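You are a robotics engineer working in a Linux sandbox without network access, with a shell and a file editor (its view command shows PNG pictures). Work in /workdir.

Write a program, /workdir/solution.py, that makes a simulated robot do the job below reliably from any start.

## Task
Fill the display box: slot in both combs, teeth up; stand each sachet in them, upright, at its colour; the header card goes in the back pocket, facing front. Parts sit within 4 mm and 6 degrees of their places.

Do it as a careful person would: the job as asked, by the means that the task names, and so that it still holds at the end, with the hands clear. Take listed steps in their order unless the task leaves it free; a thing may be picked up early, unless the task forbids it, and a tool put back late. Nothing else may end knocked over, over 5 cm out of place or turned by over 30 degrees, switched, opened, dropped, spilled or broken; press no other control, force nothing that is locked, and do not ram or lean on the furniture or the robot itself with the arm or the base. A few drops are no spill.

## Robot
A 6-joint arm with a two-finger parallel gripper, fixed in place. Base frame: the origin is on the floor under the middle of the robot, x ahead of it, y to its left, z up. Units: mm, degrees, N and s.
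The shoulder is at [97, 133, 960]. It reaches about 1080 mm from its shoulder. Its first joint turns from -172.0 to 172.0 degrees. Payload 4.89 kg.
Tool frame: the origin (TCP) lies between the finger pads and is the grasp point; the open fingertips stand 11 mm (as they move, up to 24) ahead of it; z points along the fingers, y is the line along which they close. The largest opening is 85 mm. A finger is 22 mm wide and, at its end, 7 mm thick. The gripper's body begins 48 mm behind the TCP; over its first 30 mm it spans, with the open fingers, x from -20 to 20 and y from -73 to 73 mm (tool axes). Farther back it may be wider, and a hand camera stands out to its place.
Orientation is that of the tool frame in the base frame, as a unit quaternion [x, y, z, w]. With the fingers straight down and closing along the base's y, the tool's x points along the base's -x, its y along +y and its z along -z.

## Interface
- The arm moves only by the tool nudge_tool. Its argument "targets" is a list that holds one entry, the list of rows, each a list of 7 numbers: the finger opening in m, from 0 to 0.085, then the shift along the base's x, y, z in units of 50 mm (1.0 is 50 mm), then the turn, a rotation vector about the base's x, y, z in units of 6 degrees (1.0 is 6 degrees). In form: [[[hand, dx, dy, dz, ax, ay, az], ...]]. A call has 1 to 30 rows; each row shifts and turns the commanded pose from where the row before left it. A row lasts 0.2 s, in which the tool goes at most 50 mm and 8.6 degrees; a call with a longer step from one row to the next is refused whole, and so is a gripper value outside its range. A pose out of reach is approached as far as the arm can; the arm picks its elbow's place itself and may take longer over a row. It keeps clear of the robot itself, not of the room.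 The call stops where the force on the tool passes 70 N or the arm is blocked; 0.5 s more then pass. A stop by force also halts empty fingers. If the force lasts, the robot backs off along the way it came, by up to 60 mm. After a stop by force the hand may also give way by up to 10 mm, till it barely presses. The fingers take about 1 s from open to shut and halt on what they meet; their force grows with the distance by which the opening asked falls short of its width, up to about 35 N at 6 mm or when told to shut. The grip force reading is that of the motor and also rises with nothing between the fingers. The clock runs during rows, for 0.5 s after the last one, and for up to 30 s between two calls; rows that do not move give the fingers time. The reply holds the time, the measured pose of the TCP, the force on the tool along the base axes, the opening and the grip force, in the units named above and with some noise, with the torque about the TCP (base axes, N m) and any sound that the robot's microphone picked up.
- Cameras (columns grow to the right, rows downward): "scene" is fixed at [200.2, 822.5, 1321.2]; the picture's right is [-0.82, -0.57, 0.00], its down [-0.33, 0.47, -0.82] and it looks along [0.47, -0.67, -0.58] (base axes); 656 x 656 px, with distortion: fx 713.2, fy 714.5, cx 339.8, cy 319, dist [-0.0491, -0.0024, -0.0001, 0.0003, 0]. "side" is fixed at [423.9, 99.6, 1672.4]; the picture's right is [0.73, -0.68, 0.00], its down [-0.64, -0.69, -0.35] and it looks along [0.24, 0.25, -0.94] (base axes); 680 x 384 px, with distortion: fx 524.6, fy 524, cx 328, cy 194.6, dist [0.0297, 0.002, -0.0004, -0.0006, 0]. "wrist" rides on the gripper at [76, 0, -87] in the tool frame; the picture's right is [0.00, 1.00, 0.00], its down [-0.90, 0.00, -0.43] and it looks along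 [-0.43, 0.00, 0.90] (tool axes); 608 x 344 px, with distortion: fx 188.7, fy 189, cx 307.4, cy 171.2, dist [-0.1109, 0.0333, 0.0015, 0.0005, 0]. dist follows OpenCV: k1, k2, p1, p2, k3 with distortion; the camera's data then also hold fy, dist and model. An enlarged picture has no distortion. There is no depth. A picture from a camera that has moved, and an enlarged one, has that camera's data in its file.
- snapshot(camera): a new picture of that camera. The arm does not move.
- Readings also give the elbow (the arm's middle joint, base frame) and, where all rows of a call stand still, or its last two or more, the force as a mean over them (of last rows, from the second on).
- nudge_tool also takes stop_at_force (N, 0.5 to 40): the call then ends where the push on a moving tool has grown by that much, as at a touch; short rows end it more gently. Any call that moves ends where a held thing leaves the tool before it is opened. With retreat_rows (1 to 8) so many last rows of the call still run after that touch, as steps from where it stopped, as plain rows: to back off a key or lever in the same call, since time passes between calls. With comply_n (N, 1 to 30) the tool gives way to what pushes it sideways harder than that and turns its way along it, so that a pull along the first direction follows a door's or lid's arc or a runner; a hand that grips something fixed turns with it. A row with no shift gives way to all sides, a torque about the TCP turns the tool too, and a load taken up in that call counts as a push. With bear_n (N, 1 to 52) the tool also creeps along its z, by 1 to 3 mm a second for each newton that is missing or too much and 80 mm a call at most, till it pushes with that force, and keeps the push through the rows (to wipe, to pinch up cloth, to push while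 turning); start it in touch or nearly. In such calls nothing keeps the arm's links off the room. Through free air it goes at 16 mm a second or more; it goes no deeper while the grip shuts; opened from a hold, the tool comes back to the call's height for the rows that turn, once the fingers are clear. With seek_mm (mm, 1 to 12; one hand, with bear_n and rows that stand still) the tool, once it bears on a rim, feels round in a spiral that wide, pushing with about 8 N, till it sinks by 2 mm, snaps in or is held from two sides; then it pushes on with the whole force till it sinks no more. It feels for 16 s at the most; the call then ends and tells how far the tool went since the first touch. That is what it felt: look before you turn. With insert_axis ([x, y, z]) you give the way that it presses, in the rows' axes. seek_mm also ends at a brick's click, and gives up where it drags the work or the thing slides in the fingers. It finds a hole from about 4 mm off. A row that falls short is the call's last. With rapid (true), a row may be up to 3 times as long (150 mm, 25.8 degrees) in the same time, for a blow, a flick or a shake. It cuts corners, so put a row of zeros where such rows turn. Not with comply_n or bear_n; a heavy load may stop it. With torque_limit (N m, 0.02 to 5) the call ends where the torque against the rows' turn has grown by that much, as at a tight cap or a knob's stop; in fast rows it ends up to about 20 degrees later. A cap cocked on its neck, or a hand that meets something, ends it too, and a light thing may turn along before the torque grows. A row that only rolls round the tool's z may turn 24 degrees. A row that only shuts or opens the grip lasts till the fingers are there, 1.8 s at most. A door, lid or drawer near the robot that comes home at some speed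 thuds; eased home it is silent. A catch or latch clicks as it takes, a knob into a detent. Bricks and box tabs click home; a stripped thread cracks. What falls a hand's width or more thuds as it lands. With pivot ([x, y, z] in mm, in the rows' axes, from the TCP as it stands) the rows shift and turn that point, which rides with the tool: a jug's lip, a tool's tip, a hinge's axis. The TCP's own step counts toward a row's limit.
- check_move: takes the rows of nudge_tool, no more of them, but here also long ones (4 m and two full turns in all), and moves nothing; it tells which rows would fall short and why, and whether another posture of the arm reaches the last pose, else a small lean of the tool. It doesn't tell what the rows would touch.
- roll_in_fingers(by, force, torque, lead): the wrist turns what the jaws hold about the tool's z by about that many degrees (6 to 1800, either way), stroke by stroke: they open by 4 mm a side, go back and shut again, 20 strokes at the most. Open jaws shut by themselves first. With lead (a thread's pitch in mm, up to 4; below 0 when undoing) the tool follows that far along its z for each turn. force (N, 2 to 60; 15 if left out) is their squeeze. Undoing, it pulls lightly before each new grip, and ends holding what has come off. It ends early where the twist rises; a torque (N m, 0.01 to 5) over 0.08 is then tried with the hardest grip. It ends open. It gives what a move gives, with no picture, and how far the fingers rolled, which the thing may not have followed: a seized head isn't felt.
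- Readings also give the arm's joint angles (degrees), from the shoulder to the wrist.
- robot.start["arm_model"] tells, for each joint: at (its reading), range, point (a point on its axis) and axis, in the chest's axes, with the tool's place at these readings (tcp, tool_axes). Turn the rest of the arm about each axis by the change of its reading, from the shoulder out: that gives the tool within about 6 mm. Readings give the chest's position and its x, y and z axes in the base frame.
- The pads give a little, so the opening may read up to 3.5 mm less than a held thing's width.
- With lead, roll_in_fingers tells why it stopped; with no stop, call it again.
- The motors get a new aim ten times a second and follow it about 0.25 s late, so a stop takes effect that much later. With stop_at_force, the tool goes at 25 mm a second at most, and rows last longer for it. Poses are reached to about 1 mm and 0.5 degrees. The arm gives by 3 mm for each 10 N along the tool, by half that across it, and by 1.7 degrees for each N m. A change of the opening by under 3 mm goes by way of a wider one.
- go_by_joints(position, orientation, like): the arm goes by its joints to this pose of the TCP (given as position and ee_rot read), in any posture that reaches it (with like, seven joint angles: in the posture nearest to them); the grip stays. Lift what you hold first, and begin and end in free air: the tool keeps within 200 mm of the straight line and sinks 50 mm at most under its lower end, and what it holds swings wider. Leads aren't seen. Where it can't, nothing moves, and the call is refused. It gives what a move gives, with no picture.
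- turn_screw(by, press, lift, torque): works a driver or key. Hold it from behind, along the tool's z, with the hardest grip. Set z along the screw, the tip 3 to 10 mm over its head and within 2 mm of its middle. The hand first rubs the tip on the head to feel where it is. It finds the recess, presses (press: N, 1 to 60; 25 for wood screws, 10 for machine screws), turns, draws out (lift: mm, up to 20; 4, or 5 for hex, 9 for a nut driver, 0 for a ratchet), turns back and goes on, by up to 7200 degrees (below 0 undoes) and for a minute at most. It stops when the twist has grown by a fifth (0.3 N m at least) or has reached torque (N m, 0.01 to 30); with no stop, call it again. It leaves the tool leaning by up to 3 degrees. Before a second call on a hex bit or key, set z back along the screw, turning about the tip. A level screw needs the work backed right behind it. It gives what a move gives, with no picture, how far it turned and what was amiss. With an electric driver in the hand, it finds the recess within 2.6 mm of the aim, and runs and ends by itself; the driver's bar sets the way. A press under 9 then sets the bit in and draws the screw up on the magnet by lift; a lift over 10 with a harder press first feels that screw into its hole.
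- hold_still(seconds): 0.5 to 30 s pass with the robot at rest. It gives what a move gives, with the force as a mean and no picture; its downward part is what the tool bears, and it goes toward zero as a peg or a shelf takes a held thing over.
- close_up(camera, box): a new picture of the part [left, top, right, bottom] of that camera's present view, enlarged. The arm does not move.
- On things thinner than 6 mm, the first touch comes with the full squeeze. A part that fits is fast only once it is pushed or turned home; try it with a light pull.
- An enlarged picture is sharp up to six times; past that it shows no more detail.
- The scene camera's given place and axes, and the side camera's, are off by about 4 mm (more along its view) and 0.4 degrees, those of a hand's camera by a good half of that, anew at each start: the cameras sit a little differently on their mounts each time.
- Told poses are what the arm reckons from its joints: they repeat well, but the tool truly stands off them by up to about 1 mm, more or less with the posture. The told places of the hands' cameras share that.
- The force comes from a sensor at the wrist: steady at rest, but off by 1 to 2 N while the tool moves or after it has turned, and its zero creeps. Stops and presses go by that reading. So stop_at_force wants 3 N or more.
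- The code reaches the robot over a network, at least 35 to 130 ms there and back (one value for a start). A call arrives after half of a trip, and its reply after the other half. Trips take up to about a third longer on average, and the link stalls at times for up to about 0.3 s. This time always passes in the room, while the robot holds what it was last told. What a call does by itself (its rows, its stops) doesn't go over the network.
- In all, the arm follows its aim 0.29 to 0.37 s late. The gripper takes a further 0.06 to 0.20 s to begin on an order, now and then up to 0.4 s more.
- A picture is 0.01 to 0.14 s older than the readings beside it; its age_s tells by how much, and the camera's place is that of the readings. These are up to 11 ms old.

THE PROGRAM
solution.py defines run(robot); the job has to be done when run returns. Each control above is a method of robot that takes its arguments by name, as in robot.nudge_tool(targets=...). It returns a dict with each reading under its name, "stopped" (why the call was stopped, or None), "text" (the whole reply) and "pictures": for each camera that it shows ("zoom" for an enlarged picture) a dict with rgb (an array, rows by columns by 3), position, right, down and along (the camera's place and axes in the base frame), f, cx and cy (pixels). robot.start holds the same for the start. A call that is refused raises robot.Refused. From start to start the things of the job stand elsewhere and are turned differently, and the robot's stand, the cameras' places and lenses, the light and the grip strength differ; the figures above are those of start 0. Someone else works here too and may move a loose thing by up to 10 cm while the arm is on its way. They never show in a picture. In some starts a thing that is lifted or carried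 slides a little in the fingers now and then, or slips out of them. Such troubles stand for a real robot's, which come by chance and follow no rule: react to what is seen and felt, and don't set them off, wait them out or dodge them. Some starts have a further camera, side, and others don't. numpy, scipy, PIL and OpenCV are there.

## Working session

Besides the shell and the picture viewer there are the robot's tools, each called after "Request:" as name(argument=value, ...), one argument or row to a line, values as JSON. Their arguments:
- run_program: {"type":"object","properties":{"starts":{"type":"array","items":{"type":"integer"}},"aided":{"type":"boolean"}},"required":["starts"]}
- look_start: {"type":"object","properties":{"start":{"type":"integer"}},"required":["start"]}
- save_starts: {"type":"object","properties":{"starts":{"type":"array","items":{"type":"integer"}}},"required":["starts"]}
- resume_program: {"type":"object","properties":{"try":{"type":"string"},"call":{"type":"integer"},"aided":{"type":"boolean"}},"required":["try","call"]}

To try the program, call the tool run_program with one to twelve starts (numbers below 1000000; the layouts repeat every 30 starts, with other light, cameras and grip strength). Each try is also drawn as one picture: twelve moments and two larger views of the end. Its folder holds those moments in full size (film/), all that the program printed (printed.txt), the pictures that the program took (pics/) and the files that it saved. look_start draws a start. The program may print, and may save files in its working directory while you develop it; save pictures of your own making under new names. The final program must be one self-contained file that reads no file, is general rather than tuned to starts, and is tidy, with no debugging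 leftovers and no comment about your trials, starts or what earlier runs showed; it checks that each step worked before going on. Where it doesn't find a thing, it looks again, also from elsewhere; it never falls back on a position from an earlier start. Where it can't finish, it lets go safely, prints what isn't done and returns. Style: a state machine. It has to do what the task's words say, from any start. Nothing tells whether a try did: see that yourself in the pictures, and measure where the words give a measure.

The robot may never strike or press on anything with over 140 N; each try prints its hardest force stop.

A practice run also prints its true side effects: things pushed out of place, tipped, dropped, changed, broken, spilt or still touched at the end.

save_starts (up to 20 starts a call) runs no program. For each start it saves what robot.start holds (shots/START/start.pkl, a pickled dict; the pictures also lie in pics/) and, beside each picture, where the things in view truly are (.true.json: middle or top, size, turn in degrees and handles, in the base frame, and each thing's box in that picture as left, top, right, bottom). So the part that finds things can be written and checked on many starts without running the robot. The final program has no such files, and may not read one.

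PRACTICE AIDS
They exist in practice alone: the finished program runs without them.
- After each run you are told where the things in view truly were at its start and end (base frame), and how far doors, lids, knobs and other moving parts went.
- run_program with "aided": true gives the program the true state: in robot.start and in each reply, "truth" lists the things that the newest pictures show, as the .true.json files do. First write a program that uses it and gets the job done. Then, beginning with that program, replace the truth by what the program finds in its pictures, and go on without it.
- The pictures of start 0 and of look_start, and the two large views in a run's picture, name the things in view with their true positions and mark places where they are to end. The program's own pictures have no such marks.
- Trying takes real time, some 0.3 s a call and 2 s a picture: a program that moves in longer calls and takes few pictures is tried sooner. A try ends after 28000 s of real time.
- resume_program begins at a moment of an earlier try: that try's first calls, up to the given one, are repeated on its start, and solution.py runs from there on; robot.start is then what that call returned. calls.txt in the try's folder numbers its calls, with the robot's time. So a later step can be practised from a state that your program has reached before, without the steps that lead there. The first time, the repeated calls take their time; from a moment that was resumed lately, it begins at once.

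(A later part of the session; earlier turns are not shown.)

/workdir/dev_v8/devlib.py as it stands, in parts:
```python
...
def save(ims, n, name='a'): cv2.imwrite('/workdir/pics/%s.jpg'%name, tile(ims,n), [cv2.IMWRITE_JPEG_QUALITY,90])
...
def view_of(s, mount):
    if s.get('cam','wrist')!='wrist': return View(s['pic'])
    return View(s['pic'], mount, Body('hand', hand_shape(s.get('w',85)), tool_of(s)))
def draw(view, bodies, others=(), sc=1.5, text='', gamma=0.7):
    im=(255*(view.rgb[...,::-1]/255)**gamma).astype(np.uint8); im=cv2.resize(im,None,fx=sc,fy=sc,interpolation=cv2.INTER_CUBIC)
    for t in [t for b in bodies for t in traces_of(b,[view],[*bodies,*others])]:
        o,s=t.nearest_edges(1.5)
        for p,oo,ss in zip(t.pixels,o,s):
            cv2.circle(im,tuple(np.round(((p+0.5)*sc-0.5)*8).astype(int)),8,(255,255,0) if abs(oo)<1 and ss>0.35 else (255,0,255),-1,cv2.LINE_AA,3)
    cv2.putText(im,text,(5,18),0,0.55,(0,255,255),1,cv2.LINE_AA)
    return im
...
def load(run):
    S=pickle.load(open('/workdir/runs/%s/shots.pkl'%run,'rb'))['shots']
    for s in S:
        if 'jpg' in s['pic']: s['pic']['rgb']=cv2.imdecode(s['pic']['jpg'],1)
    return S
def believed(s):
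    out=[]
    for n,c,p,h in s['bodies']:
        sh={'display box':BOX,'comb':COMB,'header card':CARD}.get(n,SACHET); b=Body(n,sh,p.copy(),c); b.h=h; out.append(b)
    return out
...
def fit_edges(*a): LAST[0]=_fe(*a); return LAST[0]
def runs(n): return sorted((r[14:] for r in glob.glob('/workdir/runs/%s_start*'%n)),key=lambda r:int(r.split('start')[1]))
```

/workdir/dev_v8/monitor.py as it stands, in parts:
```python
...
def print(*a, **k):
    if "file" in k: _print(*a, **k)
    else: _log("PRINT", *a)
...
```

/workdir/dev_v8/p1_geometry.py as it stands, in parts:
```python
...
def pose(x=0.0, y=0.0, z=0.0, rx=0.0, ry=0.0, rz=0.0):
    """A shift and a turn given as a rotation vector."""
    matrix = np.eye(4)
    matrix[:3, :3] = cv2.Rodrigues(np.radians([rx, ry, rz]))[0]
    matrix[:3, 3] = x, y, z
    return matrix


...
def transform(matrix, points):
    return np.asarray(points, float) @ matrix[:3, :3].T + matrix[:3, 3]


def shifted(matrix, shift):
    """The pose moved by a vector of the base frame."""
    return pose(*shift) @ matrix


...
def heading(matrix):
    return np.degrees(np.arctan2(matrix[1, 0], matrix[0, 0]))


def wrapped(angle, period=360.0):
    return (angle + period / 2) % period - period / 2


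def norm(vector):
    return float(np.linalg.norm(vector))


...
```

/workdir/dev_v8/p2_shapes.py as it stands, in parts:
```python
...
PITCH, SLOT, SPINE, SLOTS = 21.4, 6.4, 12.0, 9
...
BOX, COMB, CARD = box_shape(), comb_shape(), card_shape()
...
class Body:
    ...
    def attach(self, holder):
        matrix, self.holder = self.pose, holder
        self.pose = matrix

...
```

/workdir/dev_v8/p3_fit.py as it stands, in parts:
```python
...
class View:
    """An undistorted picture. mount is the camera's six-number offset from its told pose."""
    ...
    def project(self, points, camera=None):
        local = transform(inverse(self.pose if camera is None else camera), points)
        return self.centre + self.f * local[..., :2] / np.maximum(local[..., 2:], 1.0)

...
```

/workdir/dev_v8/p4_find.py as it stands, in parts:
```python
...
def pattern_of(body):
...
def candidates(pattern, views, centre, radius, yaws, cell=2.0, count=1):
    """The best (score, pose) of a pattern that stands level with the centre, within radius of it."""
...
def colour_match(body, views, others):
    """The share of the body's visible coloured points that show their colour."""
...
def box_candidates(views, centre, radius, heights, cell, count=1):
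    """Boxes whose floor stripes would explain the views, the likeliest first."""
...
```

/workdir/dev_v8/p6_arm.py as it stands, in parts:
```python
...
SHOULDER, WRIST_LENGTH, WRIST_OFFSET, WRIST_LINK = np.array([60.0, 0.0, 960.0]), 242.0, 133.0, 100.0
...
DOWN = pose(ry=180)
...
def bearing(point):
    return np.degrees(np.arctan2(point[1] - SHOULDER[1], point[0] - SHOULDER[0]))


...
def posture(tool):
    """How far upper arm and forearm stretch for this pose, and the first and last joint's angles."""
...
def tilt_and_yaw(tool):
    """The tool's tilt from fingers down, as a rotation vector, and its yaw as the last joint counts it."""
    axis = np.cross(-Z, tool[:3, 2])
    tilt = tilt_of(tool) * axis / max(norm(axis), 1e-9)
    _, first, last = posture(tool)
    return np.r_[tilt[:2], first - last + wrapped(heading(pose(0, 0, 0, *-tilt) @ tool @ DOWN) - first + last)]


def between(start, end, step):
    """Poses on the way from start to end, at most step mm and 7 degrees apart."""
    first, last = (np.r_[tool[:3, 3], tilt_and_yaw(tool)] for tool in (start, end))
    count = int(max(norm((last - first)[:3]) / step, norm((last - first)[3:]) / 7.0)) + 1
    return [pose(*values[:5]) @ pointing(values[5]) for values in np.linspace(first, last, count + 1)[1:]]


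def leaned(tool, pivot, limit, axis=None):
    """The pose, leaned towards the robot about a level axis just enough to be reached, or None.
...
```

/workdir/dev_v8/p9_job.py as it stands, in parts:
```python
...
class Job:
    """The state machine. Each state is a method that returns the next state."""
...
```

```bash
cd /workdir/dev; cat > t55.py <<'EOF'
from devlib import *
class R:
    class Refused(Exception): pass
for s in sys.argv[1:]:
    st=pickle.load(open(f'/workdir/shots/{s}/start.pkl','rb'))
    r=R(); r.start=st
    job=Job(r)
    fixed=[View(p) for n,p in st['pictures'].items() if n!='wrist']
    spot=box_candidates(fixed,SHOULDER+400*X,750,[720.],8.0,2)[0].pose[:3,3]
    tool=pose(*spot,rz=bearing(spot))@pose(30,0,320)@DOWN
    goal=leaned(tool,spot,45)
    start=job.arm.aim
    print(s,spot,'start',start[:3,3],np.round(posture(start)),tilt_and_yaw(start),'goal',goal[:3,3],np.round(posture(goal)),tilt_and_yaw(goal))
    for height in max(start[2, 3], goal[2, 3]) + np.arange(0, 60, 15):
        over = [shifted(tool, (height - tool[2, 3]) * Z) for tool in (start, goal)]
        over = [tool if height - end[2, 3] < 1 else leaned(tool, tool[:3, 3] - 100 * Z, 30) for tool, end in zip(over, (start, goal))]
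        if over[0] is None or over[1] is None: print(height,[o is None for o in over]); continue
        way = [start, *over, goal]
        up, across, down = (between(a, b, 10.0) for a, b in zip(way, way[1:]))
        print(height,[round(max(posture(t)[0] for t in T)) for T in (up,across,down)])
EOF
python3 t55.py 198 193
```

```text
198 [804. 480. 720.] start [ 365.8  256.1 1017.7] [407.  20.  20.] [ 0.   -0.11  0.11] goal [ 798.61  476.52 1041.34] [804.  24.  -9.] [ 3.52 -5.46 32.83]
1041.339090229545 [True, False]
1056.339090229545 [True, False]
1071.339090229545 [True, False]
1086.339090229545 [True, False]
193 [916. 384. 720.] start [ 434.6  -38.3 1009.9] [386. -26. -27.] [-0.11 -0.    0.11] goal [ 884.61  369.92 1039.56] [804.  15.  -9.] [  4.71 -10.49  24.16]
1039.5569435111815 [True, False]
1054.5569435111815 [True, False]
1069.5569435111815 [True, False]
1084.5569435111815 [True, False]
```

```bash
cd /workdir/dev; cat > t56.py <<'EOF'
from devlib import *
L=sorted(int(d.split('/')[-1]) for d in glob.glob('/workdir/shots/[0-9]*'))
for s in sorted(L,key=lambda s:(s%30,s)):
    st=pickle.load(open(f'/workdir/shots/{s}/start.pkl','rb'))
    print(s,np.round(st['position']),np.round(st['ee_rot'],2),round(norm((st['position']-SHOULDER)[:2])),np.round(st['chest position']) if 'chest position' in st else '',np.round(st['joint angles']), len(st['pictures']))
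EOF
python3 t56.py; grep -h -m1 "#1 " /workdir/runs/02[5-8]_start*/log.txt | cut -c1-90 | head -5
```

```text
0 [ 560.   -0. 1070.] [0. 1. 0. 0.] 501 [ -0.  -0. 960.] [-16.  -0.   0. 101. 101.  90. -16.] 3
30 [ 324.  316. 1035.] [0. 1. 0. 0.] 412 [ -0.  -0. 960.] [ 31. -12.   0. 117. 104.  90.  31.] 3
1 [ 529.  187. 1044.] [0. 1. 0. 0.] 504 [ -0.   0. 960.] [  6.   1.   0. 104. 105.  90.   6.] 3
31 [ 461.   -8. 1006.] [-0.  1.  0.  0.] 401 [  0.  -0. 960.] [-21. -13.   0. 122. 109.  90. -21.] 3
2 [ 191.  424. 1014.] [0. 1. 0. 0.] 444 [  0.  -0. 960.] [ 55.  -6.   0. 115. 109.  90.  55.] 3
32 [ 498.  388. 1018.] [ 0.  1. -0.  0.] 586 [  0.   0. 960.] [ 28.  13.   0.  94. 107.  90.  28.] 3
3 [580. -30. 967.] [0. 1. 0. 0.] 521 [  0.   0. 960.] [-18.   7.   0. 109. 116.  90. -18.] 3
33 [297. 470. 973.] [0. 1. 0. 0.] 526 [ -0.   0. 960.] [ 48.   7.   0. 108. 115.  90.  48.] 3
4 [ 204.  432. 1057.] [ 0.  1.  0. -0.] 455 [ -0.  -0. 960.] [ 54.  -6.   0. 109. 102.  90.  54.] 3
34 [ 434.  196. 1034.] [-0.  1.  0.  0.] 422 [ -0.  -0. 960.] [  9. -11.   0. 116. 105.  90.   9.] 3
5 [ 373.  225. 1004.] [0. 1. 0. 0.] 385 [  0.   0. 960.] [ 15. -15.   0. 124. 108.  90.  15.] 3
35 [ 341.  505. 1057.] [0. 1. 0. 0.] 578 [  0.  -0. 960.] [ 48.  11.   0.  91. 102.  90.  48.] 3
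6 [425. 229. 998.] [ 0.  1.  0. -0.] 431 [ -0.   0. 960.] [ 14.  -8.   0. 119. 111.  90.  14.] 3
36 [ 560.    5. 1045.] [-0.  1.  0.  0.] 500 [  0.   0. 960.] [-15.   0.   0. 104. 105.  90. -15.] 3
7 [ 166.  459. 1066.] [0. 1. 0. 0.] 471 [ -0.   0. 960.] [ 60.  -4.   0. 106. 101.  90.  60.] 3
37 [ 266.  361. 1052.] [-0.  1. -0. -0.] 416 [  0.  -0. 960.] [ 41. -12.   0. 114. 102.  90.  41.] 3
8 [ 494.  -92. 1024.] [0. 1. 0. 0.] 444 [ -0.  -0. 960.] [-30.  -7.   0. 114. 107.  90. -30.] 3
38 [ 364.  375. 1028.] [0. 1. 0. 0.] 482 [  0.   0. 960.] [ 35.  -2.   0. 108. 107.  90.  35.] 3
9 [ 395.  266. 1026.] [0. 1. 0. 0.] 427 [  0.  -0. 960.] [ 20. -10.   0. 116. 107.  90.  20.] 3
39 [ 615.   23. 1065.] [0. 1. 0. 0.] 555 [ -0.   0. 960.] [-12.   7.   0.  94. 101.  90. -12.] 3
10 [ 505.  361. 1007.] [-0.  1.  0.  0.] 573 [  0.  -0. 960.] [ 26.  12.   0.  97. 109.  90.  26.] 3
11 [526. 194. 973.] [0. 1. 0. 0.] 505 [ -0.   0. 960.] [  7.   4.   0. 111. 116.  90.   7.] 3
12 [502. 248. 990.] [0. 1. 0. 0.] 507 [ -0.  -0. 960.] [ 14.   4.   0. 109. 113.  90.  14.] 3
13 [ 219.  384. 1033.] [ 0.  1. -0. -0.] 416 [ -0.   0. 960.] [ 49. -12.   0. 116. 105.  90.  49.] 3
193 [ 435.  -38. 1010.] [-0.  1. -0.  0.] 377 [ -0.  -0. 960.] [-27. -17.   0. 124. 107.  90. -27.] 3
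14 [ 279.  362. 1074.] [0. 1. 0. 0.] 423 [  0.   0. 960.] [ 40. -12.   0. 111.  99.  90.  40.] 3
15 [ 560.   12. 1068.] [ 0.  1.  0. -0.] 500 [  0.   0. 960.] [-14.  -0.   0. 101. 101.  90. -14.] 3
16 [346. 278. 984.] [ 0.  1.  0. -0.] 399 [ -0.  -0. 960.] [ 24. -12.   0. 124. 112.  90.  24.] 3
17 [340. 428. 986.] [-0.  1.  0.  0.] 512 [ -0.   0. 960.] [ 42.   5.   0. 109. 113.  90.  42.] 3
18 [ 316.  495. 1005.] [0. 1. 0. 0.] 557 [ -0.  -0. 960.] [ 49.  10.   0. 100. 110.  90.  49.] 3
198 [ 366.  256. 1018.] [-0.  1.  0.  0.] 399 [ -0.  -0. 960.] [ 20. -14.   0. 120. 107.  90.  20.] 3
19 [ 121.  481. 1041.] [0. 1. 0. 0.] 485 [  0.  -0. 960.] [ 67.  -2.   0. 107. 105.  90.  67.] 3
20 [ 518. -103. 1039.] [-0.  1.  0.  0.] 469 [ -0.  -0. 960.] [-29.  -4.   0. 109. 105.  90. -29.] 3
21 [ 612. -102.  969.] [-0.  1.  0.  0.] 562 [  0.  -0. 960.] [-24.  12.   0. 103. 115.  90. -24.] 3
22 [ 594.  172. 1072.] [0. 1. 0. 0.] 561 [  0.  -0. 960.] [  4.   8.   0.  92. 100.  90.   4.] 3
23 [ 508. -156. 1022.] [0. 1. 0. 0.] 474 [  0.  -0. 960.] [-36.  -2.   0. 110. 108.  90. -36.] 3
24 [ 441.  300. 1065.] [-0.  1.  0.  0.] 485 [  0.  -0. 960.] [ 22.  -2.   0. 104. 101.  90.  22.] 3
25 [ 154.  464. 1048.] [0. 1. 0. 0.] 473 [  0.   0. 960.] [ 62.  -4.   0. 108. 104.  90.  62.] 3
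26 [ 423.  207. 1051.] [0. 1. 0. 0.] 418 [ -0.  -0. 960.] [ 11. -12.   0. 114. 102.  90.  11.] 3
27 [132. 515. 967.] [0. 1. 0. 0.] 520 [ -0.  -0. 960.] [ 67.   7.   0. 109. 116.  90.  67.] 3
28 [ 131.  577. 1058.] [-0.  1.  0.  0.] 581 [ -0.   0. 960.] [ 70.  11.   0.  90. 101.  90.  69.] 3
29 [ 449.  367. 1017.] [0. 1. 0. 0.] 535 [  0.   0. 960.] [ 29.   6.   0. 102. 108.  90.  29.] 3
    #1 t4 n14 d[332.2 255.   63.3] -> [788.4, 498.7, 1041.0] F[-0.2, 0.3, -1.8] T[-0.06, -
    #1 t4 n14 d[450.8  90.1  13.9] -> [890.2, 368.6, 1039.0] F[1.4, 2.2, -1.5] T[-0.32, 0.
    #1 t4 n14 d[444.7 154.   17.3] -> [840.9, 385.8, 1041.4] F[-0.9, -0.7, 2.8] T[0.03, -0
    #1 t4 n14 d[212.1 369.9  55. ] -> [786.7, 467.7, 1041.2] F[2.0, -1.6, 1.6] T[0.15, 0.3
    #1 t4 n14 d[256.2 316.6  43.7] -> [790.8, 484.5, 1042.0] F[0.7, 0.4, -0.7] T[-0.01, 0.
```

```bash
cd /workdir/dev; cat sub.py; grep -n "display box" /workdir/runs/031_start37/log.txt | awk -F'moved' '{print $0}' | grep -n "agree" | awk '{ for(i=1;i<=NF;i++) if($i=="agree") a=$(i+1); if (a<0.7) print }' | head -30 | cut -c1-200
```

```text
def sub(f,a,b):
    s=open(f).read(); assert s.count(a)==1,(f,a,s.count(a)); open(f,'w').write(s.replace(a,b))
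def between(f,a,b,new):
    s=open(f).read(); assert s.count(a)==1,(f,a,s.count(a)); i=s.index(a); j=s.index(b,i); open(f,'w').write(s[:i]+new+s[j:])
2:6:  fit display box v1 agree 0.56 colour 0.95 moved [-0.8  0.4 -3.1  0.   0.  -1.8] err [ 1.8  7.  -2.6] yaw -179.8 tilt 0/0.0
8:28:  fit display box v1 agree 0.65 colour 0.94 moved [-3.3 -1.4  0.2 -0.   0.   0. ] err [-1.1  6.2 -1.9] yaw -179.7 tilt 0/0.0
9:29:  fit display box v1 agree 0.61 colour 0.82 moved [ 3.3  1.3 -0.3 -0.  -0.  -0. ] err [ 2.2  7.5 -2.2] yaw -179.8 tilt 0/0.0
54:720:  fit display box v1 agree 0.45 colour 0.91 moved [ 0.3 -0.4  0.  -0.   0.   0. ] err [ 0.5 -0.6  0.7] yaw 0.3 tilt 0/0.0
55:721:  fit display box v1 agree 0.45 colour 0.91 moved [ 0.3 -0.4  0.  -0.   0.   0. ] err [ 0.5 -0.6  0.7] yaw 0.3 tilt 0/0.0
56:722:  fit display box v1 agree 0.66 colour 0.50 moved [-13.1  -4.   -0.   -0.    0.   -0. ] err [-34.3  -0.5   0.7] yaw 0.3 tilt 0/0.0
57:733:  fit display box v1 agree 0.26 colour 0.50 moved [ 3.5  0.4  0.  -0.  -0.  -0. ] err [-30.8  -0.1   0.7] yaw 0.3 tilt 0/0.0
58:738:  fit display box v1 agree 0.41 colour 1.00 moved [-0.9  0.2  0.  -0.  -0.   0. ] err [-35.1  -0.3   0.7] yaw 0.3 tilt 0/0.0
59:830:  fit display box v1 agree 0.29 colour 0.00 moved [-3.  -4.8 -0.  -0.   0.   1.5] err [-140.8   24.8  -15.3] yaw -11.3 tilt 14/0.0
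60:831:  fit display box v1 agree 0.45 colour 0.63 moved [-1.5 -8.1 -0.  -0.   0.  -2.4] err [ 25.4   4.5 -15.3] yaw -0.1 tilt 14/0.0
61:832:  fit display box v1 agree 0.03 colour 0.00 moved [-4.5 -4.1  0.  -0.  -0.  -2.7] err [-194.9 -206.4  -15.3] yaw -60.4 tilt 14/0.0
62:833:  fit display box v1 agree 0.05 colour 0.00 moved [-2.8  1.6  0.   0.   0.  -0.5] err [-199.5  176.8  -15.3] yaw 13.7 tilt 14/0.0
63:834:  fit display box v1 agree 0.06 colour 0.00 moved [ 0.1  6.7  0.   0.  -0.   0.7] err [-235.3  181.   -15.3] yaw 15.0 tilt 14/0.0
64:838:  fit display box v1 agree 0.32 colour 0.00 moved [ 1.5 -3.1 -0.  -0.  -0.   1.4] err [-136.3   26.2  -15.3] yaw -11.4 tilt 14/0.0
65:839:  fit display box v1 agree 0.26 colour 0.74 moved [-7.5 -1.3 -0.  -0.  -0.   0.3] err [ 34.9   4.3 -15.3] yaw -0.4 tilt 14/0.0
66:840:  fit display box v1 agree 0.18 colour 0.87 moved [4.6 0.4 0.  0.  0.  0.3] err [ 41.4 -22.5 -15.3] yaw -54.5 tilt 14/0.0
67:841:  fit display box v1 agree 0.05 colour 0.00 moved [ 6.6  2.9  0.   0.  -0.  -1.5] err [-107.2 -224.7  -15.3] yaw -71.2 tilt 14/0.0
68:842:  fit display box v1 agree 0.07 colour 0.00 moved [-6.7  3.5  0.   0.   0.   0.6] err [-64.8 260.5 -15.3] yaw 47.8 tilt 14/0.0
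69:1037:  fit display box v1 agree 0.31 colour 0.00 moved [-3.9 -4.7 -0.  -0.   0.   1.5] err [-141.6   25.1  -15.3] yaw -11.2 tilt 14/0.0
70:1038:  fit display box v1 agree 0.41 colour 0.61 moved [-1.1 -8.   0.  -0.   0.  -2.4] err [ 25.8   4.6 -15.3] yaw -0.1 tilt 14/0.0
71:1039:  fit display box v1 agree 0.09 colour 0.00 moved [ 8.6 -4.3  0.   0.   0.  -3.4] err [ 91.5   3.9 -15.3] yaw 1.9 tilt 14/0.0
72:1040:  fit display box v1 agree 0.13 colour 0.00 moved [ 5.8  5.9  0.   0.   0.  -2.8] err [ 48.1 -47.8 -15.3] yaw -72.6 tilt 14/0.0
73:1041:  fit display box v1 agree 0.03 colour 0.00 moved [-3.2 -3.8  0.  -0.  -0.  -2.3] err [-194.9 -204.9  -15.3] yaw -60.0 tilt 14/0.0
74:1045:  fit display box v1 agree 0.28 colour 0.00 moved [ 2.3 -3.2 -0.  -0.  -0.   1.4] err [-135.5   26.1  -15.3] yaw -11.3 tilt 14/0.0
75:1046:  fit display box v1 agree 0.37 colour 0.84 moved [-1.5 -3.8 -0.  -0.  -0.   0.4] err [ 28.4   4.1 -15.3] yaw -0.4 tilt 14/0.0
76:1047:  fit display box v1 agree 0.10 colour 0.00 moved [-1.   1.1  0.   0.   0.   0.3] err [-133.   261.3  -15.3] yaw 35.5 tilt 14/0.0
77:1048:  fit display box v1 agree 0.07 colour 0.00 moved [ 2.1  2.7 -0.   0.  -0.  -1. ] err [-113.7 -224.   -15.3] yaw -70.7 tilt 14/0.0
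78:1049:  fit display box v1 agree 0.07 colour 0.05 moved [-1.4 -3.  -0.  -0.   0.   0. ] err [-111.   232.1  -15.3] yaw 35.3 tilt 14/0.0
79:1169:  fit display box v1 agree 0.31 colour 0.00 moved [-2.5 -4.6 -0.  -0.   0.   1.5] err [-140.2   25.1  -15.3] yaw -11.3 tilt 14/0.0
80:1170:  fit display box v1 agree 0.44 colour 0.59 moved [-1.4 -7.7 -0.  -0.   0.  -2.2] err [ 25.5   4.8 -15.3] yaw 0.1 tilt 14/0.0
```

```bash
cd /workdir/runs; python3 - <<'EOF'
import re,glob,numpy as np
rows=[]
for f in glob.glob('0[2-3][0-9]_start*/log.txt'):
    n=int(f[:3])
    if n<24: continue
    state=''
    for l in open(f):
        if l.startswith('STATE'): state=l.split()[1]
        m=re.match(r'  fit display box v(\d) agree (\S+) colour (\S+) moved \[(.*?)\](?: err \[(.*?)\] yaw (\S+))?',l)
        if m and m.group(5) and state not in('find_box','calibrate_camera'):
            e=np.array(m.group(5).split(),float); mv=np.array(m.group(4).split(),float)
            rows.append((f.split('/')[0],state,float(m.group(2)),float(m.group(3)),np.hypot(*e[:2]),np.hypot(*mv[:2]),abs(float(m.group(6)))))
for st in sorted({r[1] for r in rows}):
    good=np.array([r[2:] for r in rows if r[1]==st and r[4]<3 and r[6]<2]).reshape(-1,5); bad=np.array([r[2:] for r in rows if r[1]==st and not(r[4]<3 and r[6]<2)]).reshape(-1,5)
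    print(st,len(good),len(bad))
    if len(good): print('  good agree pct',np.percentile(good[:,0],[0,1,5,25,50]).round(2),'colour',np.percentile(good[:,1],[0,1,5,25,50]).round(2))
    if len(bad): print('  bad agree',np.sort(bad[:,0])[::-1][:12],'colour',bad[np.argsort(-bad[:,0])][:12,1],'err',bad[np.argsort(-bad[:,0])][:12,2].round())
EOF
```

```text
carry 623 14
  good agree pct [0.2  0.31 0.48 0.77 0.89] colour [0.   0.   0.26 0.72 0.9 ]
  bad agree [0.2  0.19 0.17 0.17 0.16 0.15 0.15 0.14 0.11 0.1  0.09 0.08] colour [0.34 0.24 0.35 0.22 0.44 0.27 0.36 0.33 0.25 0.47 0.18 0.23] err [ 5.  8.  5.  9.  5.  6.  5.  6. 50. 17. 65. 35.]
check 466 4
  good agree pct [0.07 0.38 0.66 0.79 0.86] colour [0.   0.38 0.67 0.85 0.94]
  bad agree [0.58 0.33 0.28 0.18] colour [1.   0.04 0.   1.  ] err [ 3.  5. 31. 30.]
follow_box 226 375
  good agree pct [0.52 0.53 0.54 0.57 0.59] colour [0.14 0.26 0.4  0.47 0.64]
  bad agree [0.72 0.52 0.51 0.49 0.49 0.48 0.47 0.46 0.45 0.45 0.45 0.45] colour [0.14 0.47 0.42 0.36 0.41 0.42 0.41 0.46 0.39 0.29 0.45 0.25] err [ 3.  4. 37.  3.  3.  3. 35. 32.  3. 56. 32.  7.]
insert 860 0
  good agree pct [0.29 0.35 0.55 0.75 0.85] colour [0.   0.   0.08 0.65 0.84]
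inspect 85 77
  good agree pct [0.13 0.41 0.48 0.6  0.85] colour [0.   0.   0.1  0.41 0.78]
  bad agree [0.49 0.48 0.48 0.47 0.46 0.44 0.43 0.43 0.42 0.42 0.41 0.41] colour [0.56 0.34 0.37 0.49 0.39 0.46 0.25 0.43 0.3  0.39 0.31 0.25] err [ 6. 42.  4.  4.  7.  3.  8. 16. 59. 35. 55.  7.]
recover 160 209
  good agree pct [0.59 0.59 0.61 0.71 0.84] colour [0.19 0.19 0.2  0.7  0.86]
  bad agree [0.99 0.98 0.63 0.46 0.46 0.45 0.45 0.45 0.44 0.44 0.44 0.44] colour [0.98 0.96 0.47 0.42 0.55 0.39 0.45 0.55 0.53 0.59 0.49 0.4 ] err [ 3.  3.  5. 15.  3.  9. 15.  4. 11. 26.  3. 42.]
seek 324 169
  good agree pct [0.45 0.5  0.59 0.76 0.9 ] colour [0.25 0.25 0.26 0.68 0.86]
  bad agree [0.66 0.52 0.51 0.48 0.48 0.47 0.47 0.47 0.47 0.47 0.46 0.46] colour [0.5  0.29 0.38 0.39 0.36 0.41 0.39 0.39 0.37 0.44 0.45 0.41] err [34. 34.  3.  4.  4.  3.  4.  3.  4.  3.  3.  3.]
```

```bash
cd /workdir/dev; sed -n 712,724p /workdir/runs/031_start37/log.txt | cut -c1-190; cat t44.py
```

```text
  fit red sachet v1 agree 0.20 colour 0.73 moved [ 4.1  5.9 -0.4 -0.9 -0.   1.1] err [ -2.5   8.5 -10.2] yaw -0.6 tilt 17/0.9
PRINT the red sachet in slot 9 does not sit right
STATE seek red sachet | red sachet in slot 9 cpu 41
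    #283 t476 n1 d[-0.7  0.1  4.1] -> [785.5, 285.8, 920.0] F[0.0, -0.3, 2.7] T[0.09, -0.09, 0.02] w8.1 q7 -122 
      miss [0.1 0.1 0.2] [0.0, -0.0, 0.15]
    #284 t481 n17 d[-40.7  93.5  80. ] -> [744.6, 379.4, 1000.4] F[0.4, -0.1, -0.4] T[0.01, 0.05, -0.01] w85.2 q7 -24 
      miss [ 0.1  0.2 -0.2] [0.23, 0.34, 0.13]
    #285 shot 77 f 209
  fit display box v1 agree 0.45 colour 0.91 moved [ 0.3 -0.4  0.  -0.   0.   0. ] err [ 0.5 -0.6  0.7] yaw 0.3 tilt 0/0.0
  fit display box v1 agree 0.45 colour 0.91 moved [ 0.3 -0.4  0.  -0.   0.   0. ] err [ 0.5 -0.6  0.7] yaw 0.3 tilt 0/0.0
  fit display box v1 agree 0.66 colour 0.50 moved [-13.1  -4.   -0.   -0.    0.   -0. ] err [-34.3  -0.5   0.7] yaw 0.3 tilt 0/0.0
    #286 t483 n6 d[-93.7  55.2 -40.1] -> [651.5, 435.0, 960.2] F[-0.6, -0.4, 0.4] T[0.05, -0.06, 0.01] w85.2 q7 -17 
      miss [-0.6  0.1 -0. ] [-0.08, 0.21, 0.1]
from devlib import *
ims=[]
for a in sys.argv[1:]:
    run,i=a.split(':'); s=load(run)[int(i)]; v=view_of(s,s['mount']); B=believed(s)
    ims.append(draw(v,[Body('s',LOOSE_SACHET,s['seek'][2],'red')] if 'seek' in s else B,B,sc=1.0,text=a,gamma=0.8))
save(ims,2)
```

```bash
cd /workdir/dev; cat > t57.py <<'EOF'
from devlib import *
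s=load('031_start37')[77]; v=view_of(s,s['mount']); B=believed(s)
box=B[0]
for b in B[1:]:
    if b.h=='box': b.attach(box)
ims=[]
for sh in (0,-34.3):
    p=box.pose; box.pose=p@pose(sh)
    a=fit_edges(box,[v],B,[(3,3,0,0,0,1)],np.array([14,14,1,0,0,7])/8)
    im=draw(v,[box],B,sc=2.5,text='%.2f'%a); c=(v.project(p[:3,3])*2.5).astype(int)
    ims.append(im[max(0,c[1]-220):c[1]+220,max(0,c[0]-330):c[0]+330]); box.pose=p
save(ims,2)
EOF
python3 t57.py
```

```text
(no output)
```

View /workdir/pics/a.jpg

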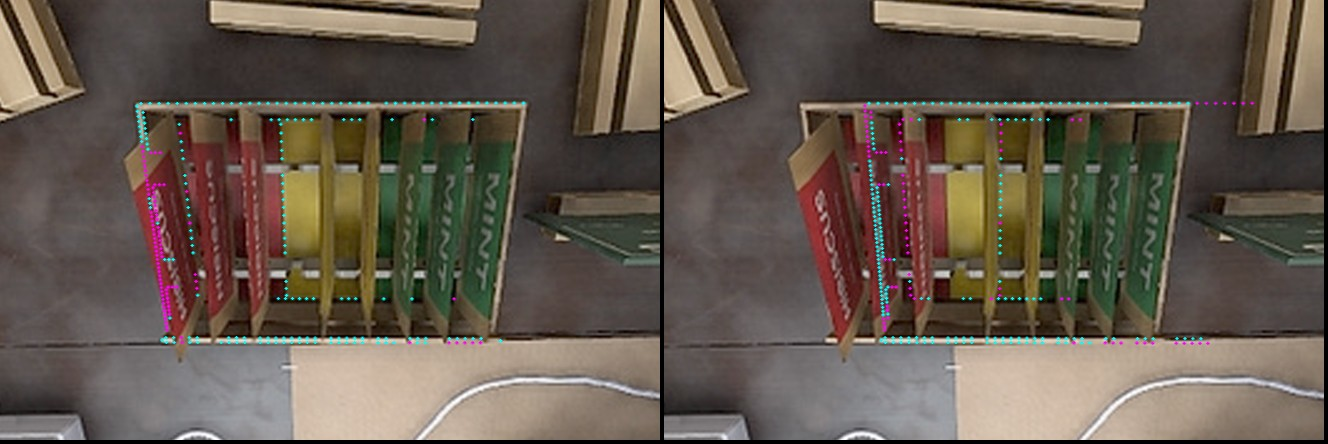

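```bash
cd /workdir/dev; cat > t58.py <<'EOF'
from devlib import *
import multiprocessing as mp
def work(run):
    out=[]
    try: S=load(run)
    except Exception as e: return out
    n=0
    for i,s in enumerate(S):
        if s.get('cam')!='wrist' or not s.get('truth') or s['tag'].split()[0] not in('seek','inspect','recover','follow_box') or not s['bodies']: continue
        B=believed(s); box=B[0]
        if abs(s['p'][2]-1000)>6 or norm(s['p'][:2]-box.pose[:2,3])>60: continue
        T=[t for t in s['truth'] if t['name']=='display box']
        if not T or T[0]['tilt']>1: continue
        true=pose(*T[0]['centre'][:2],box.pose[2,3],rz=T[0]['yaw'])
        if norm(true[:2,3]-box.pose[:2,3])>5: continue
        n+=1
        if n>3: break
        v=view_of(s,s['mount']); occ=[b for b in B[1:] if b.h=='box']
        for b in occ: b.attach(box)
        pattern=pattern_of(box)+[(c,w/SLOTS,transform(b.local,p)) for b in occ if b.shape is not COMB for c,w,p in pattern_of(b)]
        bel=box.pose; rows=[]
        for k,(sc,m) in enumerate([(0,bel)]+candidates(pattern,[v],bel[:3,3],160,heading(bel)+np.arange(-60,61,3),3.0,4)):
            box.pose=m; turn=np.degrees(14/107)
            a=fit_edges(box,[v],B,[(14,14,0,0,0,turn)],np.array([14,14,1,0,0,turn])/8)
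            cm=[colour_match(b,[v],B) for b in [box]+[o for o in occ if o.shape is not COMB]]
            rows.append((k,sc,a,cm[0],np.mean(cm),norm(box.pose[:2,3]-true[:2,3])+2*abs(wrapped(heading(box.pose)-heading(true)))))
        out.append((run,i,len(occ),np.array(rows)))
    return out
R=[r for n in('025','026','027','028','029','030','031') for r in runs(n)]
with mp.Pool(2) as p: out=sum(p.map(work,R),[])
pickle.dump(out,open('/tmp/t58.pkl','wb')); print(len(out))
EOF
time python3 t58.py
```

```text
150
real	0m53.805s
user	1m32.923s
sys	0m2.188s
```

```bash
cd /workdir/dev; cat > t59.py <<'EOF'
import pickle,numpy as np
np.set_printoptions(precision=2,suppress=True,linewidth=170)
out=pickle.load(open('/tmp/t58.pkl','rb'))
for name,f in (('agree',lambda r:r[:,2]),('agree+box',lambda r:r[:,2]+r[:,3]),('agree+all',lambda r:r[:,2]+r[:,4]),('all',lambda r:r[:,4])):
    m=[]
    for run,i,n,r in out:
        g=r[:,5]<5; s=f(r)
        if g.any() and (~g).any(): m.append(s[g].max()-s[~g].max())
    print(name,len(m),np.sort(m)[:8])
G=np.array([r[0] for *_,r in out if r[0,5]<5]); Bd=np.concatenate([r[r[:,5]>=5] for *_,r in out])
print('believed good',len(G),'of',len(out))
print('good agree',np.percentile(G[:,2],[0,2,10,25,50]),'all',np.percentile(G[:,4],[0,2,10,25,50]),'sum',np.percentile(G[:,2]+G[:,4],[0,2,10,25,50]))
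print('bad agree',np.sort(Bd[:,2])[::-1][:6],'all',np.sort(Bd[:,4])[::-1][:6],'sum',np.sort(Bd[:,2]+Bd[:,4])[::-1][:10])
print('first candidate good',np.mean([r[1,5]<5 for *_,r in out]),'any',np.mean([(r[1:,5]<5).any() for *_,r in out]))
for n in range(13):
    g=np.array([r[0] for *_,k,r in out if k==n and r[0,5]<5]).reshape(-1,6)
    if len(g): print(n,len(g),np.percentile(g[:,2],[0,50]),np.percentile(g[:,4],[0,50]))
EOF
python3 t59.py
```

```text
agree 147 [-0.19  0.22  0.25  0.25  0.27  0.3   0.32  0.32]
agree+box 147 [0.22 0.31 0.49 0.52 0.54 0.57 0.57 0.58]
agree+all 147 [0.2  0.35 0.48 0.49 0.55 0.57 0.57 0.58]
all 147 [-0.04 -0.03  0.07  0.08  0.1   0.1   0.1   0.12]
believed good 150 of 150
good agree [0.46 0.73 0.82 0.89 0.95] all [0.56 0.63 0.71 0.8  0.88] sum [1.26 1.41 1.56 1.72 1.82]
bad agree [0.69 0.65 0.65 0.65 0.62 0.61] all [0.8  0.76 0.75 0.75 0.74 0.74] sum [1.33 1.3  1.27 1.25 1.23 1.22 1.22 1.21 1.21 1.21]
first candidate good 0.9666666666666667 any 0.9866666666666667
0 25 [0.74 0.95] [0.79 0.95]
1 7 [0.84 0.94] [0.6  0.82]
2 33 [0.73 0.95] [0.63 0.86]
3 12 [0.71 0.94] [0.86 0.93]
4 21 [0.73 0.97] [0.56 0.9 ]
5 7 [0.81 0.96] [0.93 0.96]
6 12 [0.82 0.97] [0.75 0.85]
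7 1 [0.93 0.93] [0.93 0.93]
8 2 [0.86 0.91] [0.81 0.82]
9 15 [0.46 0.94] [0.73 0.82]
11 1 [0.93 0.93] [0.73 0.73]
12 14 [0.82 0.91] [0.63 0.77]
```

```bash
cd /workdir/dev; cat > t59.py <<'EOF'
import pickle,numpy as np
from collections import Counter
out=pickle.load(open('/tmp/t58.pkl','rb'))
for w in (0,0.15,0.3,0.5):
  for first in (0,1):
    c=Counter()
    for run,i,n,r in out:
        r=r[first:]; a=r[:,2]*(r[:,2]>0.62)
        k=np.argmax(a>0.8) if (a>0.8).any() else np.argmax(r[:,3]+w*a)
        c['none' if a[k]==0 else 'ok' if r[k,5]<5 else 'WRONG']+=1
    print(w,first,dict(c))
EOF
python3 t59.py
```

```text
0 0 {'ok': 148, 'none': 2}
0 1 {'ok': 146, 'none': 4}
0.15 0 {'ok': 149, 'none': 1}
0.15 1 {'ok': 147, 'none': 3}
0.3 0 {'ok': 149, 'none': 1}
0.3 1 {'ok': 147, 'none': 3}
0.5 0 {'ok': 149, 'none': 1}
0.5 1 {'ok': 147, 'none': 3}
```

```bash
cd /workdir/runs; ls | cut -c1-3 | uniq -c | tr '\n' ' '; echo; for f in */log.txt; do if ! grep -q "INJECT\|inject" $f; then n=$(grep -c "PRINT.*\(not between\|leaves\|left the\|slid\|slip\)" $f); [ $n -gt 0 ] && echo "$f $(grep "PRINT.*\(not between\|leaves\|left the\|slid\|slip\)" $f | cut -c7-60 | head -3 | tr '\n' '|') $(grep -h "^TRUE" $f | cut -c1-70)"; fi; done | cut -c1-260 | tail -50; cat ../dev/x_lift2.py
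```

```text
      1 002       1 004       1 005       1 006       1 007       8 008       1 009       4 010       4 011      12 012      12 013      12 014      12 015       2 016      12 017      12 018      10 019       2 020       1 021       1 022       1 023       8 024       8 025       8 026      10 027      12 028       8 029       8 030      12 031 
014_start43/log.txt carry: stopped in row 3: the held thing left the tool;| TRUE ok [2.9 5. ] []
015_start1/log.txt lift: the yellow sachet is not between the fingers| TRUE ok [2. 5.] []
015_start73/log.txt the comb slid in the fingers| TRUE ok [1.7 2. ] []
016_start46/log.txt lift: the green sachet is not between the fingers|lift: the green sachet is not between the fingers| TRUE BAD [229.6 172. ] ['red sachet in slot 7 [  59.6 -178.3  -12. ] 0
017_start66/log.txt lift: the red sachet is not between the fingers| TRUE ok [2.4 5. ] []
017_start68/log.txt lift: the green sachet is not between the fingers| TRUE BAD [21.7  1. ] ['green sachet in slot 3 [ 0.4 21.7  0. ] 0/0']
017_start75/log.txt lift: the comb is not between the fingers|lift: the red sachet is not between the fingers| TRUE ok [2. 5.] []
018_start66/log.txt carry: stopped in row 11: the held thing left the tool| TRUE BAD [23.1  3. ] ['green sachet in slot 3 [-1.2 23.1  0. ] 0/0']
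018_start75/log.txt lift: the yellow sachet is not between the fingers| TRUE ok [2. 4.] []
018_start84/log.txt insert: the comb is not between the fingers| TRUE ok [1.5 1. ] []
020_start101/log.txt the green sachet slid in the fingers| TRUE BAD [23.  2.] ['yellow sachet in slot 6 [-0.2 23.   0. ] 0/0']
026_start120/log.txt carry: the held thing left the tool|carry: the held thing left the tool|carry: the held thing left the tool| TRUE BAD [41.2 90. ] ['green sachet in slot 2 [-0.2 22.1  0. ] 0/0', '
026_start121/log.txt carry: the held thing left the tool|carry: the held thing left the tool|lift: the yellow sachet is not between the fingers| TRUE BAD [42.  5.] ['green sachet in slot 1 [  0.8 -22.7   0. ] 5/0', 
026_start122/log.txt carry: the held thing left the tool|carry: the held thing left the tool|carry: the held thing left the tool| TRUE BAD [22.4  5.1] ['green sachet in slot 3 [ 0.6 22.4  0. ] 0/-1', 
026_start123/log.txt carry: the held thing left the tool|carry: the held thing left the tool|carry: the held thing left the tool| TRUE BAD [98.8 51. ] ['green sachet in slot 1 [  1.5 -20.7   0. ] 0/1'
026_start124/log.txt carry: the held thing left the tool|carry: the held thing left the tool|carry: the held thing left the tool| TRUE BAD [41.8  5. ] ['green sachet in slot 3 [ 1.6 21.6  0. ] 0/0', '
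026_start125/log.txt carry: the held thing left the tool|carry: the held thing left the tool|carry: the held thing left the tool| TRUE BAD [22.3  5. ] ['green sachet in slot 3 [ 1.2 22.3  0. ] 0/0', '
026_start126/log.txt carry: the held thing left the tool|carry: the held thing left the tool|the yellow sachet slid in the fingers| TRUE BAD [42.5  5. ] ['yellow sachet in slot 5 [ 0.1 19.9  0. ] 5/0', 
026_start127/log.txt carry: the held thing left the tool|carry: the held thing left the tool|carry: the held thing left the tool| TRUE BAD [23.1  5. ] ['green sachet in slot 3 [-0.4 22.8  0. ] 0/0', '
027_start120/log.txt lift: the comb is not between the fingers|carry: the held thing left the tool|carry: the held thing left the tool| TRUE BAD [ 41.2 106. ] ['green sachet in slot 3 [-16.7 -12.7   7. ] 64
027_start121/log.txt carry: the held thing left the tool|carry: the held thing left the tool|carry: the held thing left the tool| TRUE BAD [253.9  90. ] ['green sachet in slot 2 [-0.5 21.9  0. ] 0/1',
027_start122/log.txt carry: the held thing left the tool|carry: the held thing left the tool|carry: the held thing left the tool| TRUE BAD [224.3  40. ] ['green sachet in slot 3 [ 1.3 23.1  0. ] 5/0',
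027_start123/log.txt carry: the held thing left the tool|retrieve: the green sachet is not between the fingers|carry: the held thing left the tool| TRUE BAD [222.7   4.5] ['green sachet in slot 3 [ 0.8 21.5  0. ] 3/0',
027_start124/log.txt carry: the held thing left the tool|carry: the held thing left the tool|carry: the held thing left the tool| TRUE BAD [20.6  5. ] ['red sachet in slot 9 [ 0.3 20.6  0. ] 0/0']
027_start125/log.txt lift: the comb is not between the fingers|carry: the held thing left the tool|carry: the held thing left the tool| TRUE BAD [330.2   5.1] ['green sachet in slot 3 [ 0.9 22.6  0. ] 4/1',
027_start126/log.txt carry: the held thing left the tool|carry: the held thing left the tool|carry: the held thing left the tool| TRUE BAD [229.9   5. ] ['green sachet in slot 3 [ 1.2 22.3  0. ] 0/0',
027_start127/log.txt carry: the held thing left the tool|carry: the held thing left the tool|retrieve: the yellow sachet is not between the fingers| TRUE BAD [30.5 90. ] ['green sachet in slot 3 [ 0.8 20.1  0. ] 0/0', '
027_start128/log.txt carry: the held thing left the tool|carry: the held thing left the tool|carry: the held thing left the tool| TRUE BAD [247.5  16.1] ['red sachet in slot 9 [-0.2 21.2  0. ] 0/0', '
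027_start129/log.txt carry: the held thing left the tool|carry: the held thing left the tool|carry: the held thing left the tool| TRUE BAD [42.5 90. ] ['green sachet in slot 1 [ -4.5 -20.5  -7. ] 90/-
028_start140/log.txt the green sachet slid in the fingers| TRUE ok [1.8 3. ] []
028_start143/log.txt the red sachet slid in the fingers| TRUE ok [2.5 1. ] []
028_start145/log.txt the yellow sachet slid in the fingers|put_back: stopped in row 3: the held thing left the to| TRUE BAD [22.2  0. ] ['yellow sachet in slot 6 [ 0.5 22.2  0. ] 0/0']
028_start151/log.txt lift: the red sachet is not between the fingers| TRUE ok [2.2 1. ] []
029_start0/log.txt carry: the held thing left the tool|carry: the held thing left the tool|carry: the held thing left the tool| 
029_start13/log.txt carry: the held thing left the tool|retrieve: stopped in row 3: the held thing left the to|carry: the held thing left the tool| 
029_start17/log.txt carry: the held thing left the tool|put_back: the green sachet is not between the fingers|carry: the held thing left the tool| 
029_start22/log.txt carry: the held thing left the tool|carry: the held thing left the tool|retrieve: the green sachet is not between the fingers| 
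029_start25/log.txt carry: the held thing left the tool|carry: the held thing left the tool| 
029_start3/log.txt carry: the held thing left the tool| 
029_start6/log.txt carry: the held thing left the tool|carry: the held thing left the tool|carry: the held thing left the tool| 
029_start9/log.txt carry: the held thing left the tool| 
030_start31/log.txt retrieve: stopped in row 4: the held thing left the to|retrieve: stopped in row 4: the held thing left the to|put_back: stopped in row 5: the held thing left the to| TRUE BAD [22.  3.] ['yellow sachet in slot 6 [ 0.4 22.   0. ] 0/0', 'r
030_start34/log.txt retrieve: stopped in row 3: the held thing left the to|retrieve: stopped in row 3: the held thing left the to|retrieve: the red sachet is not between the fingers| TRUE BAD [21.3  1. ] ['red sachet in slot 9 [-0.7 21.3  0. ] 0/0']
030_start37/log.txt recover: stopped in row 4: the held thing left the too|grasp: the yellow sachet is not between the fingers|grasp: the red sachet is not between the fingers| TRUE BAD [43.1  2.2] ['yellow sachet in slot 6 [ 1.2 21.4  0. ] 2/-1',
030_start40/log.txt retrieve: stopped in row 3: the held thing left the to|retrieve: stopped in row 4: the held thing left the to|the header card slid in the fingers| TRUE BAD [250.7 127.3] ['red sachet in slot 8 [-8.4  2.2 17. ] 90/-90'
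030_start44/log.txt put_back: stopped in row 19: the held thing left the t| TRUE BAD [22.2  5. ] ['yellow sachet in slot 6 [ 0.5 22.2  0. ] 0/0', 
030_start48/log.txt retrieve: stopped in row 4: the held thing left the to|retrieve: stopped in row 4: the held thing left the to|retrieve: stopped in row 4: the held thing left the to| TRUE BAD [221.    7.3] ['red sachet in slot 9 [-0.7 21.3  0. ] 0/0', '
031_start37/log.txt put_back: stopped in row 7: the held thing left the to| TRUE BAD [299.6  15. ] ['back comb [ 0.4 -1.6  9. ] 14/0', 'front comb
031_start51/log.txt recover: stopped in row 3: the held thing left the too| TRUE BAD [21.1  4. ] ['yellow sachet in slot 6 [ 0.5 19.2  0. ] 4/0', 
031_start59/log.txt grasp: the red sachet is not between the fingers| TRUE BAD [42.6  1.4] ['red sachet in slot 8 [ 0.1 21.2  0. ] 0/0', 're

# ---- experiment: let sachets fall over their racks
DROP_AT = (0, 2, 4, 6)
_dropped, _carries = set(), [0]
_carry0 = Job.carry
def _carry(self):
    if self.part.shape is SACHET and self.place not in _dropped:
        _dropped.add(self.place); _carries[0] += 1
        r = np.random.default_rng(int(abs(self.box.pose[0, 3]) * 1000) + _carries[0])
        if not _far(self.box) and _carries[0] in (4 + int(self.box.pose[1, 3] / 7) % 2, 7 + int(self.box.pose[0, 3] / 7) % 2):
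            foot = self.handling.origin @ pose(0, r.choice([-1, 1]) * r.uniform(2, 5), r.uniform(35, 80), r.uniform(-2, 2), r.uniform(-4, 4), r.uniform(-2, 2))
            self.arm.move(foot @ inverse(self.part.local), step=15)
            self.arm.set_fingers(12.0); self.arm.move(shifted(self.arm.aim, 30 * Z)); self.arm.set_fingers(0.0)
            seen = {}
            for cam in ("scene", "wrist"):
                for t in self.robot.r.snapshot(camera=cam)["truth"]:
                    if t["name"].endswith(" sachet") and (t.get("tilt", 9) > 6 or min(abs(t["centre"][2] - 764), abs(t["centre"][2] - 776)) > 1): seen[tuple(t["centre"])] = t
            for t in seen.values(): _log("FALLEN", {k: v for k, v in t.items() if k != "box"})
            raise Mishap("dropped")
    return _carry0(self)
_carry.__name__ = "carry"; Job.carry = _carry

def _far(box): return (box.pose[0, 3] - 60 + box.pose[1, 3]) * 0.7071 > 860
_places_in = places_in
def places_in(box):
    P = _places_in(box)
    return P[:2] + P[2:11:2] + P[3:11:2] + P[11:] if _far(box) else P
```

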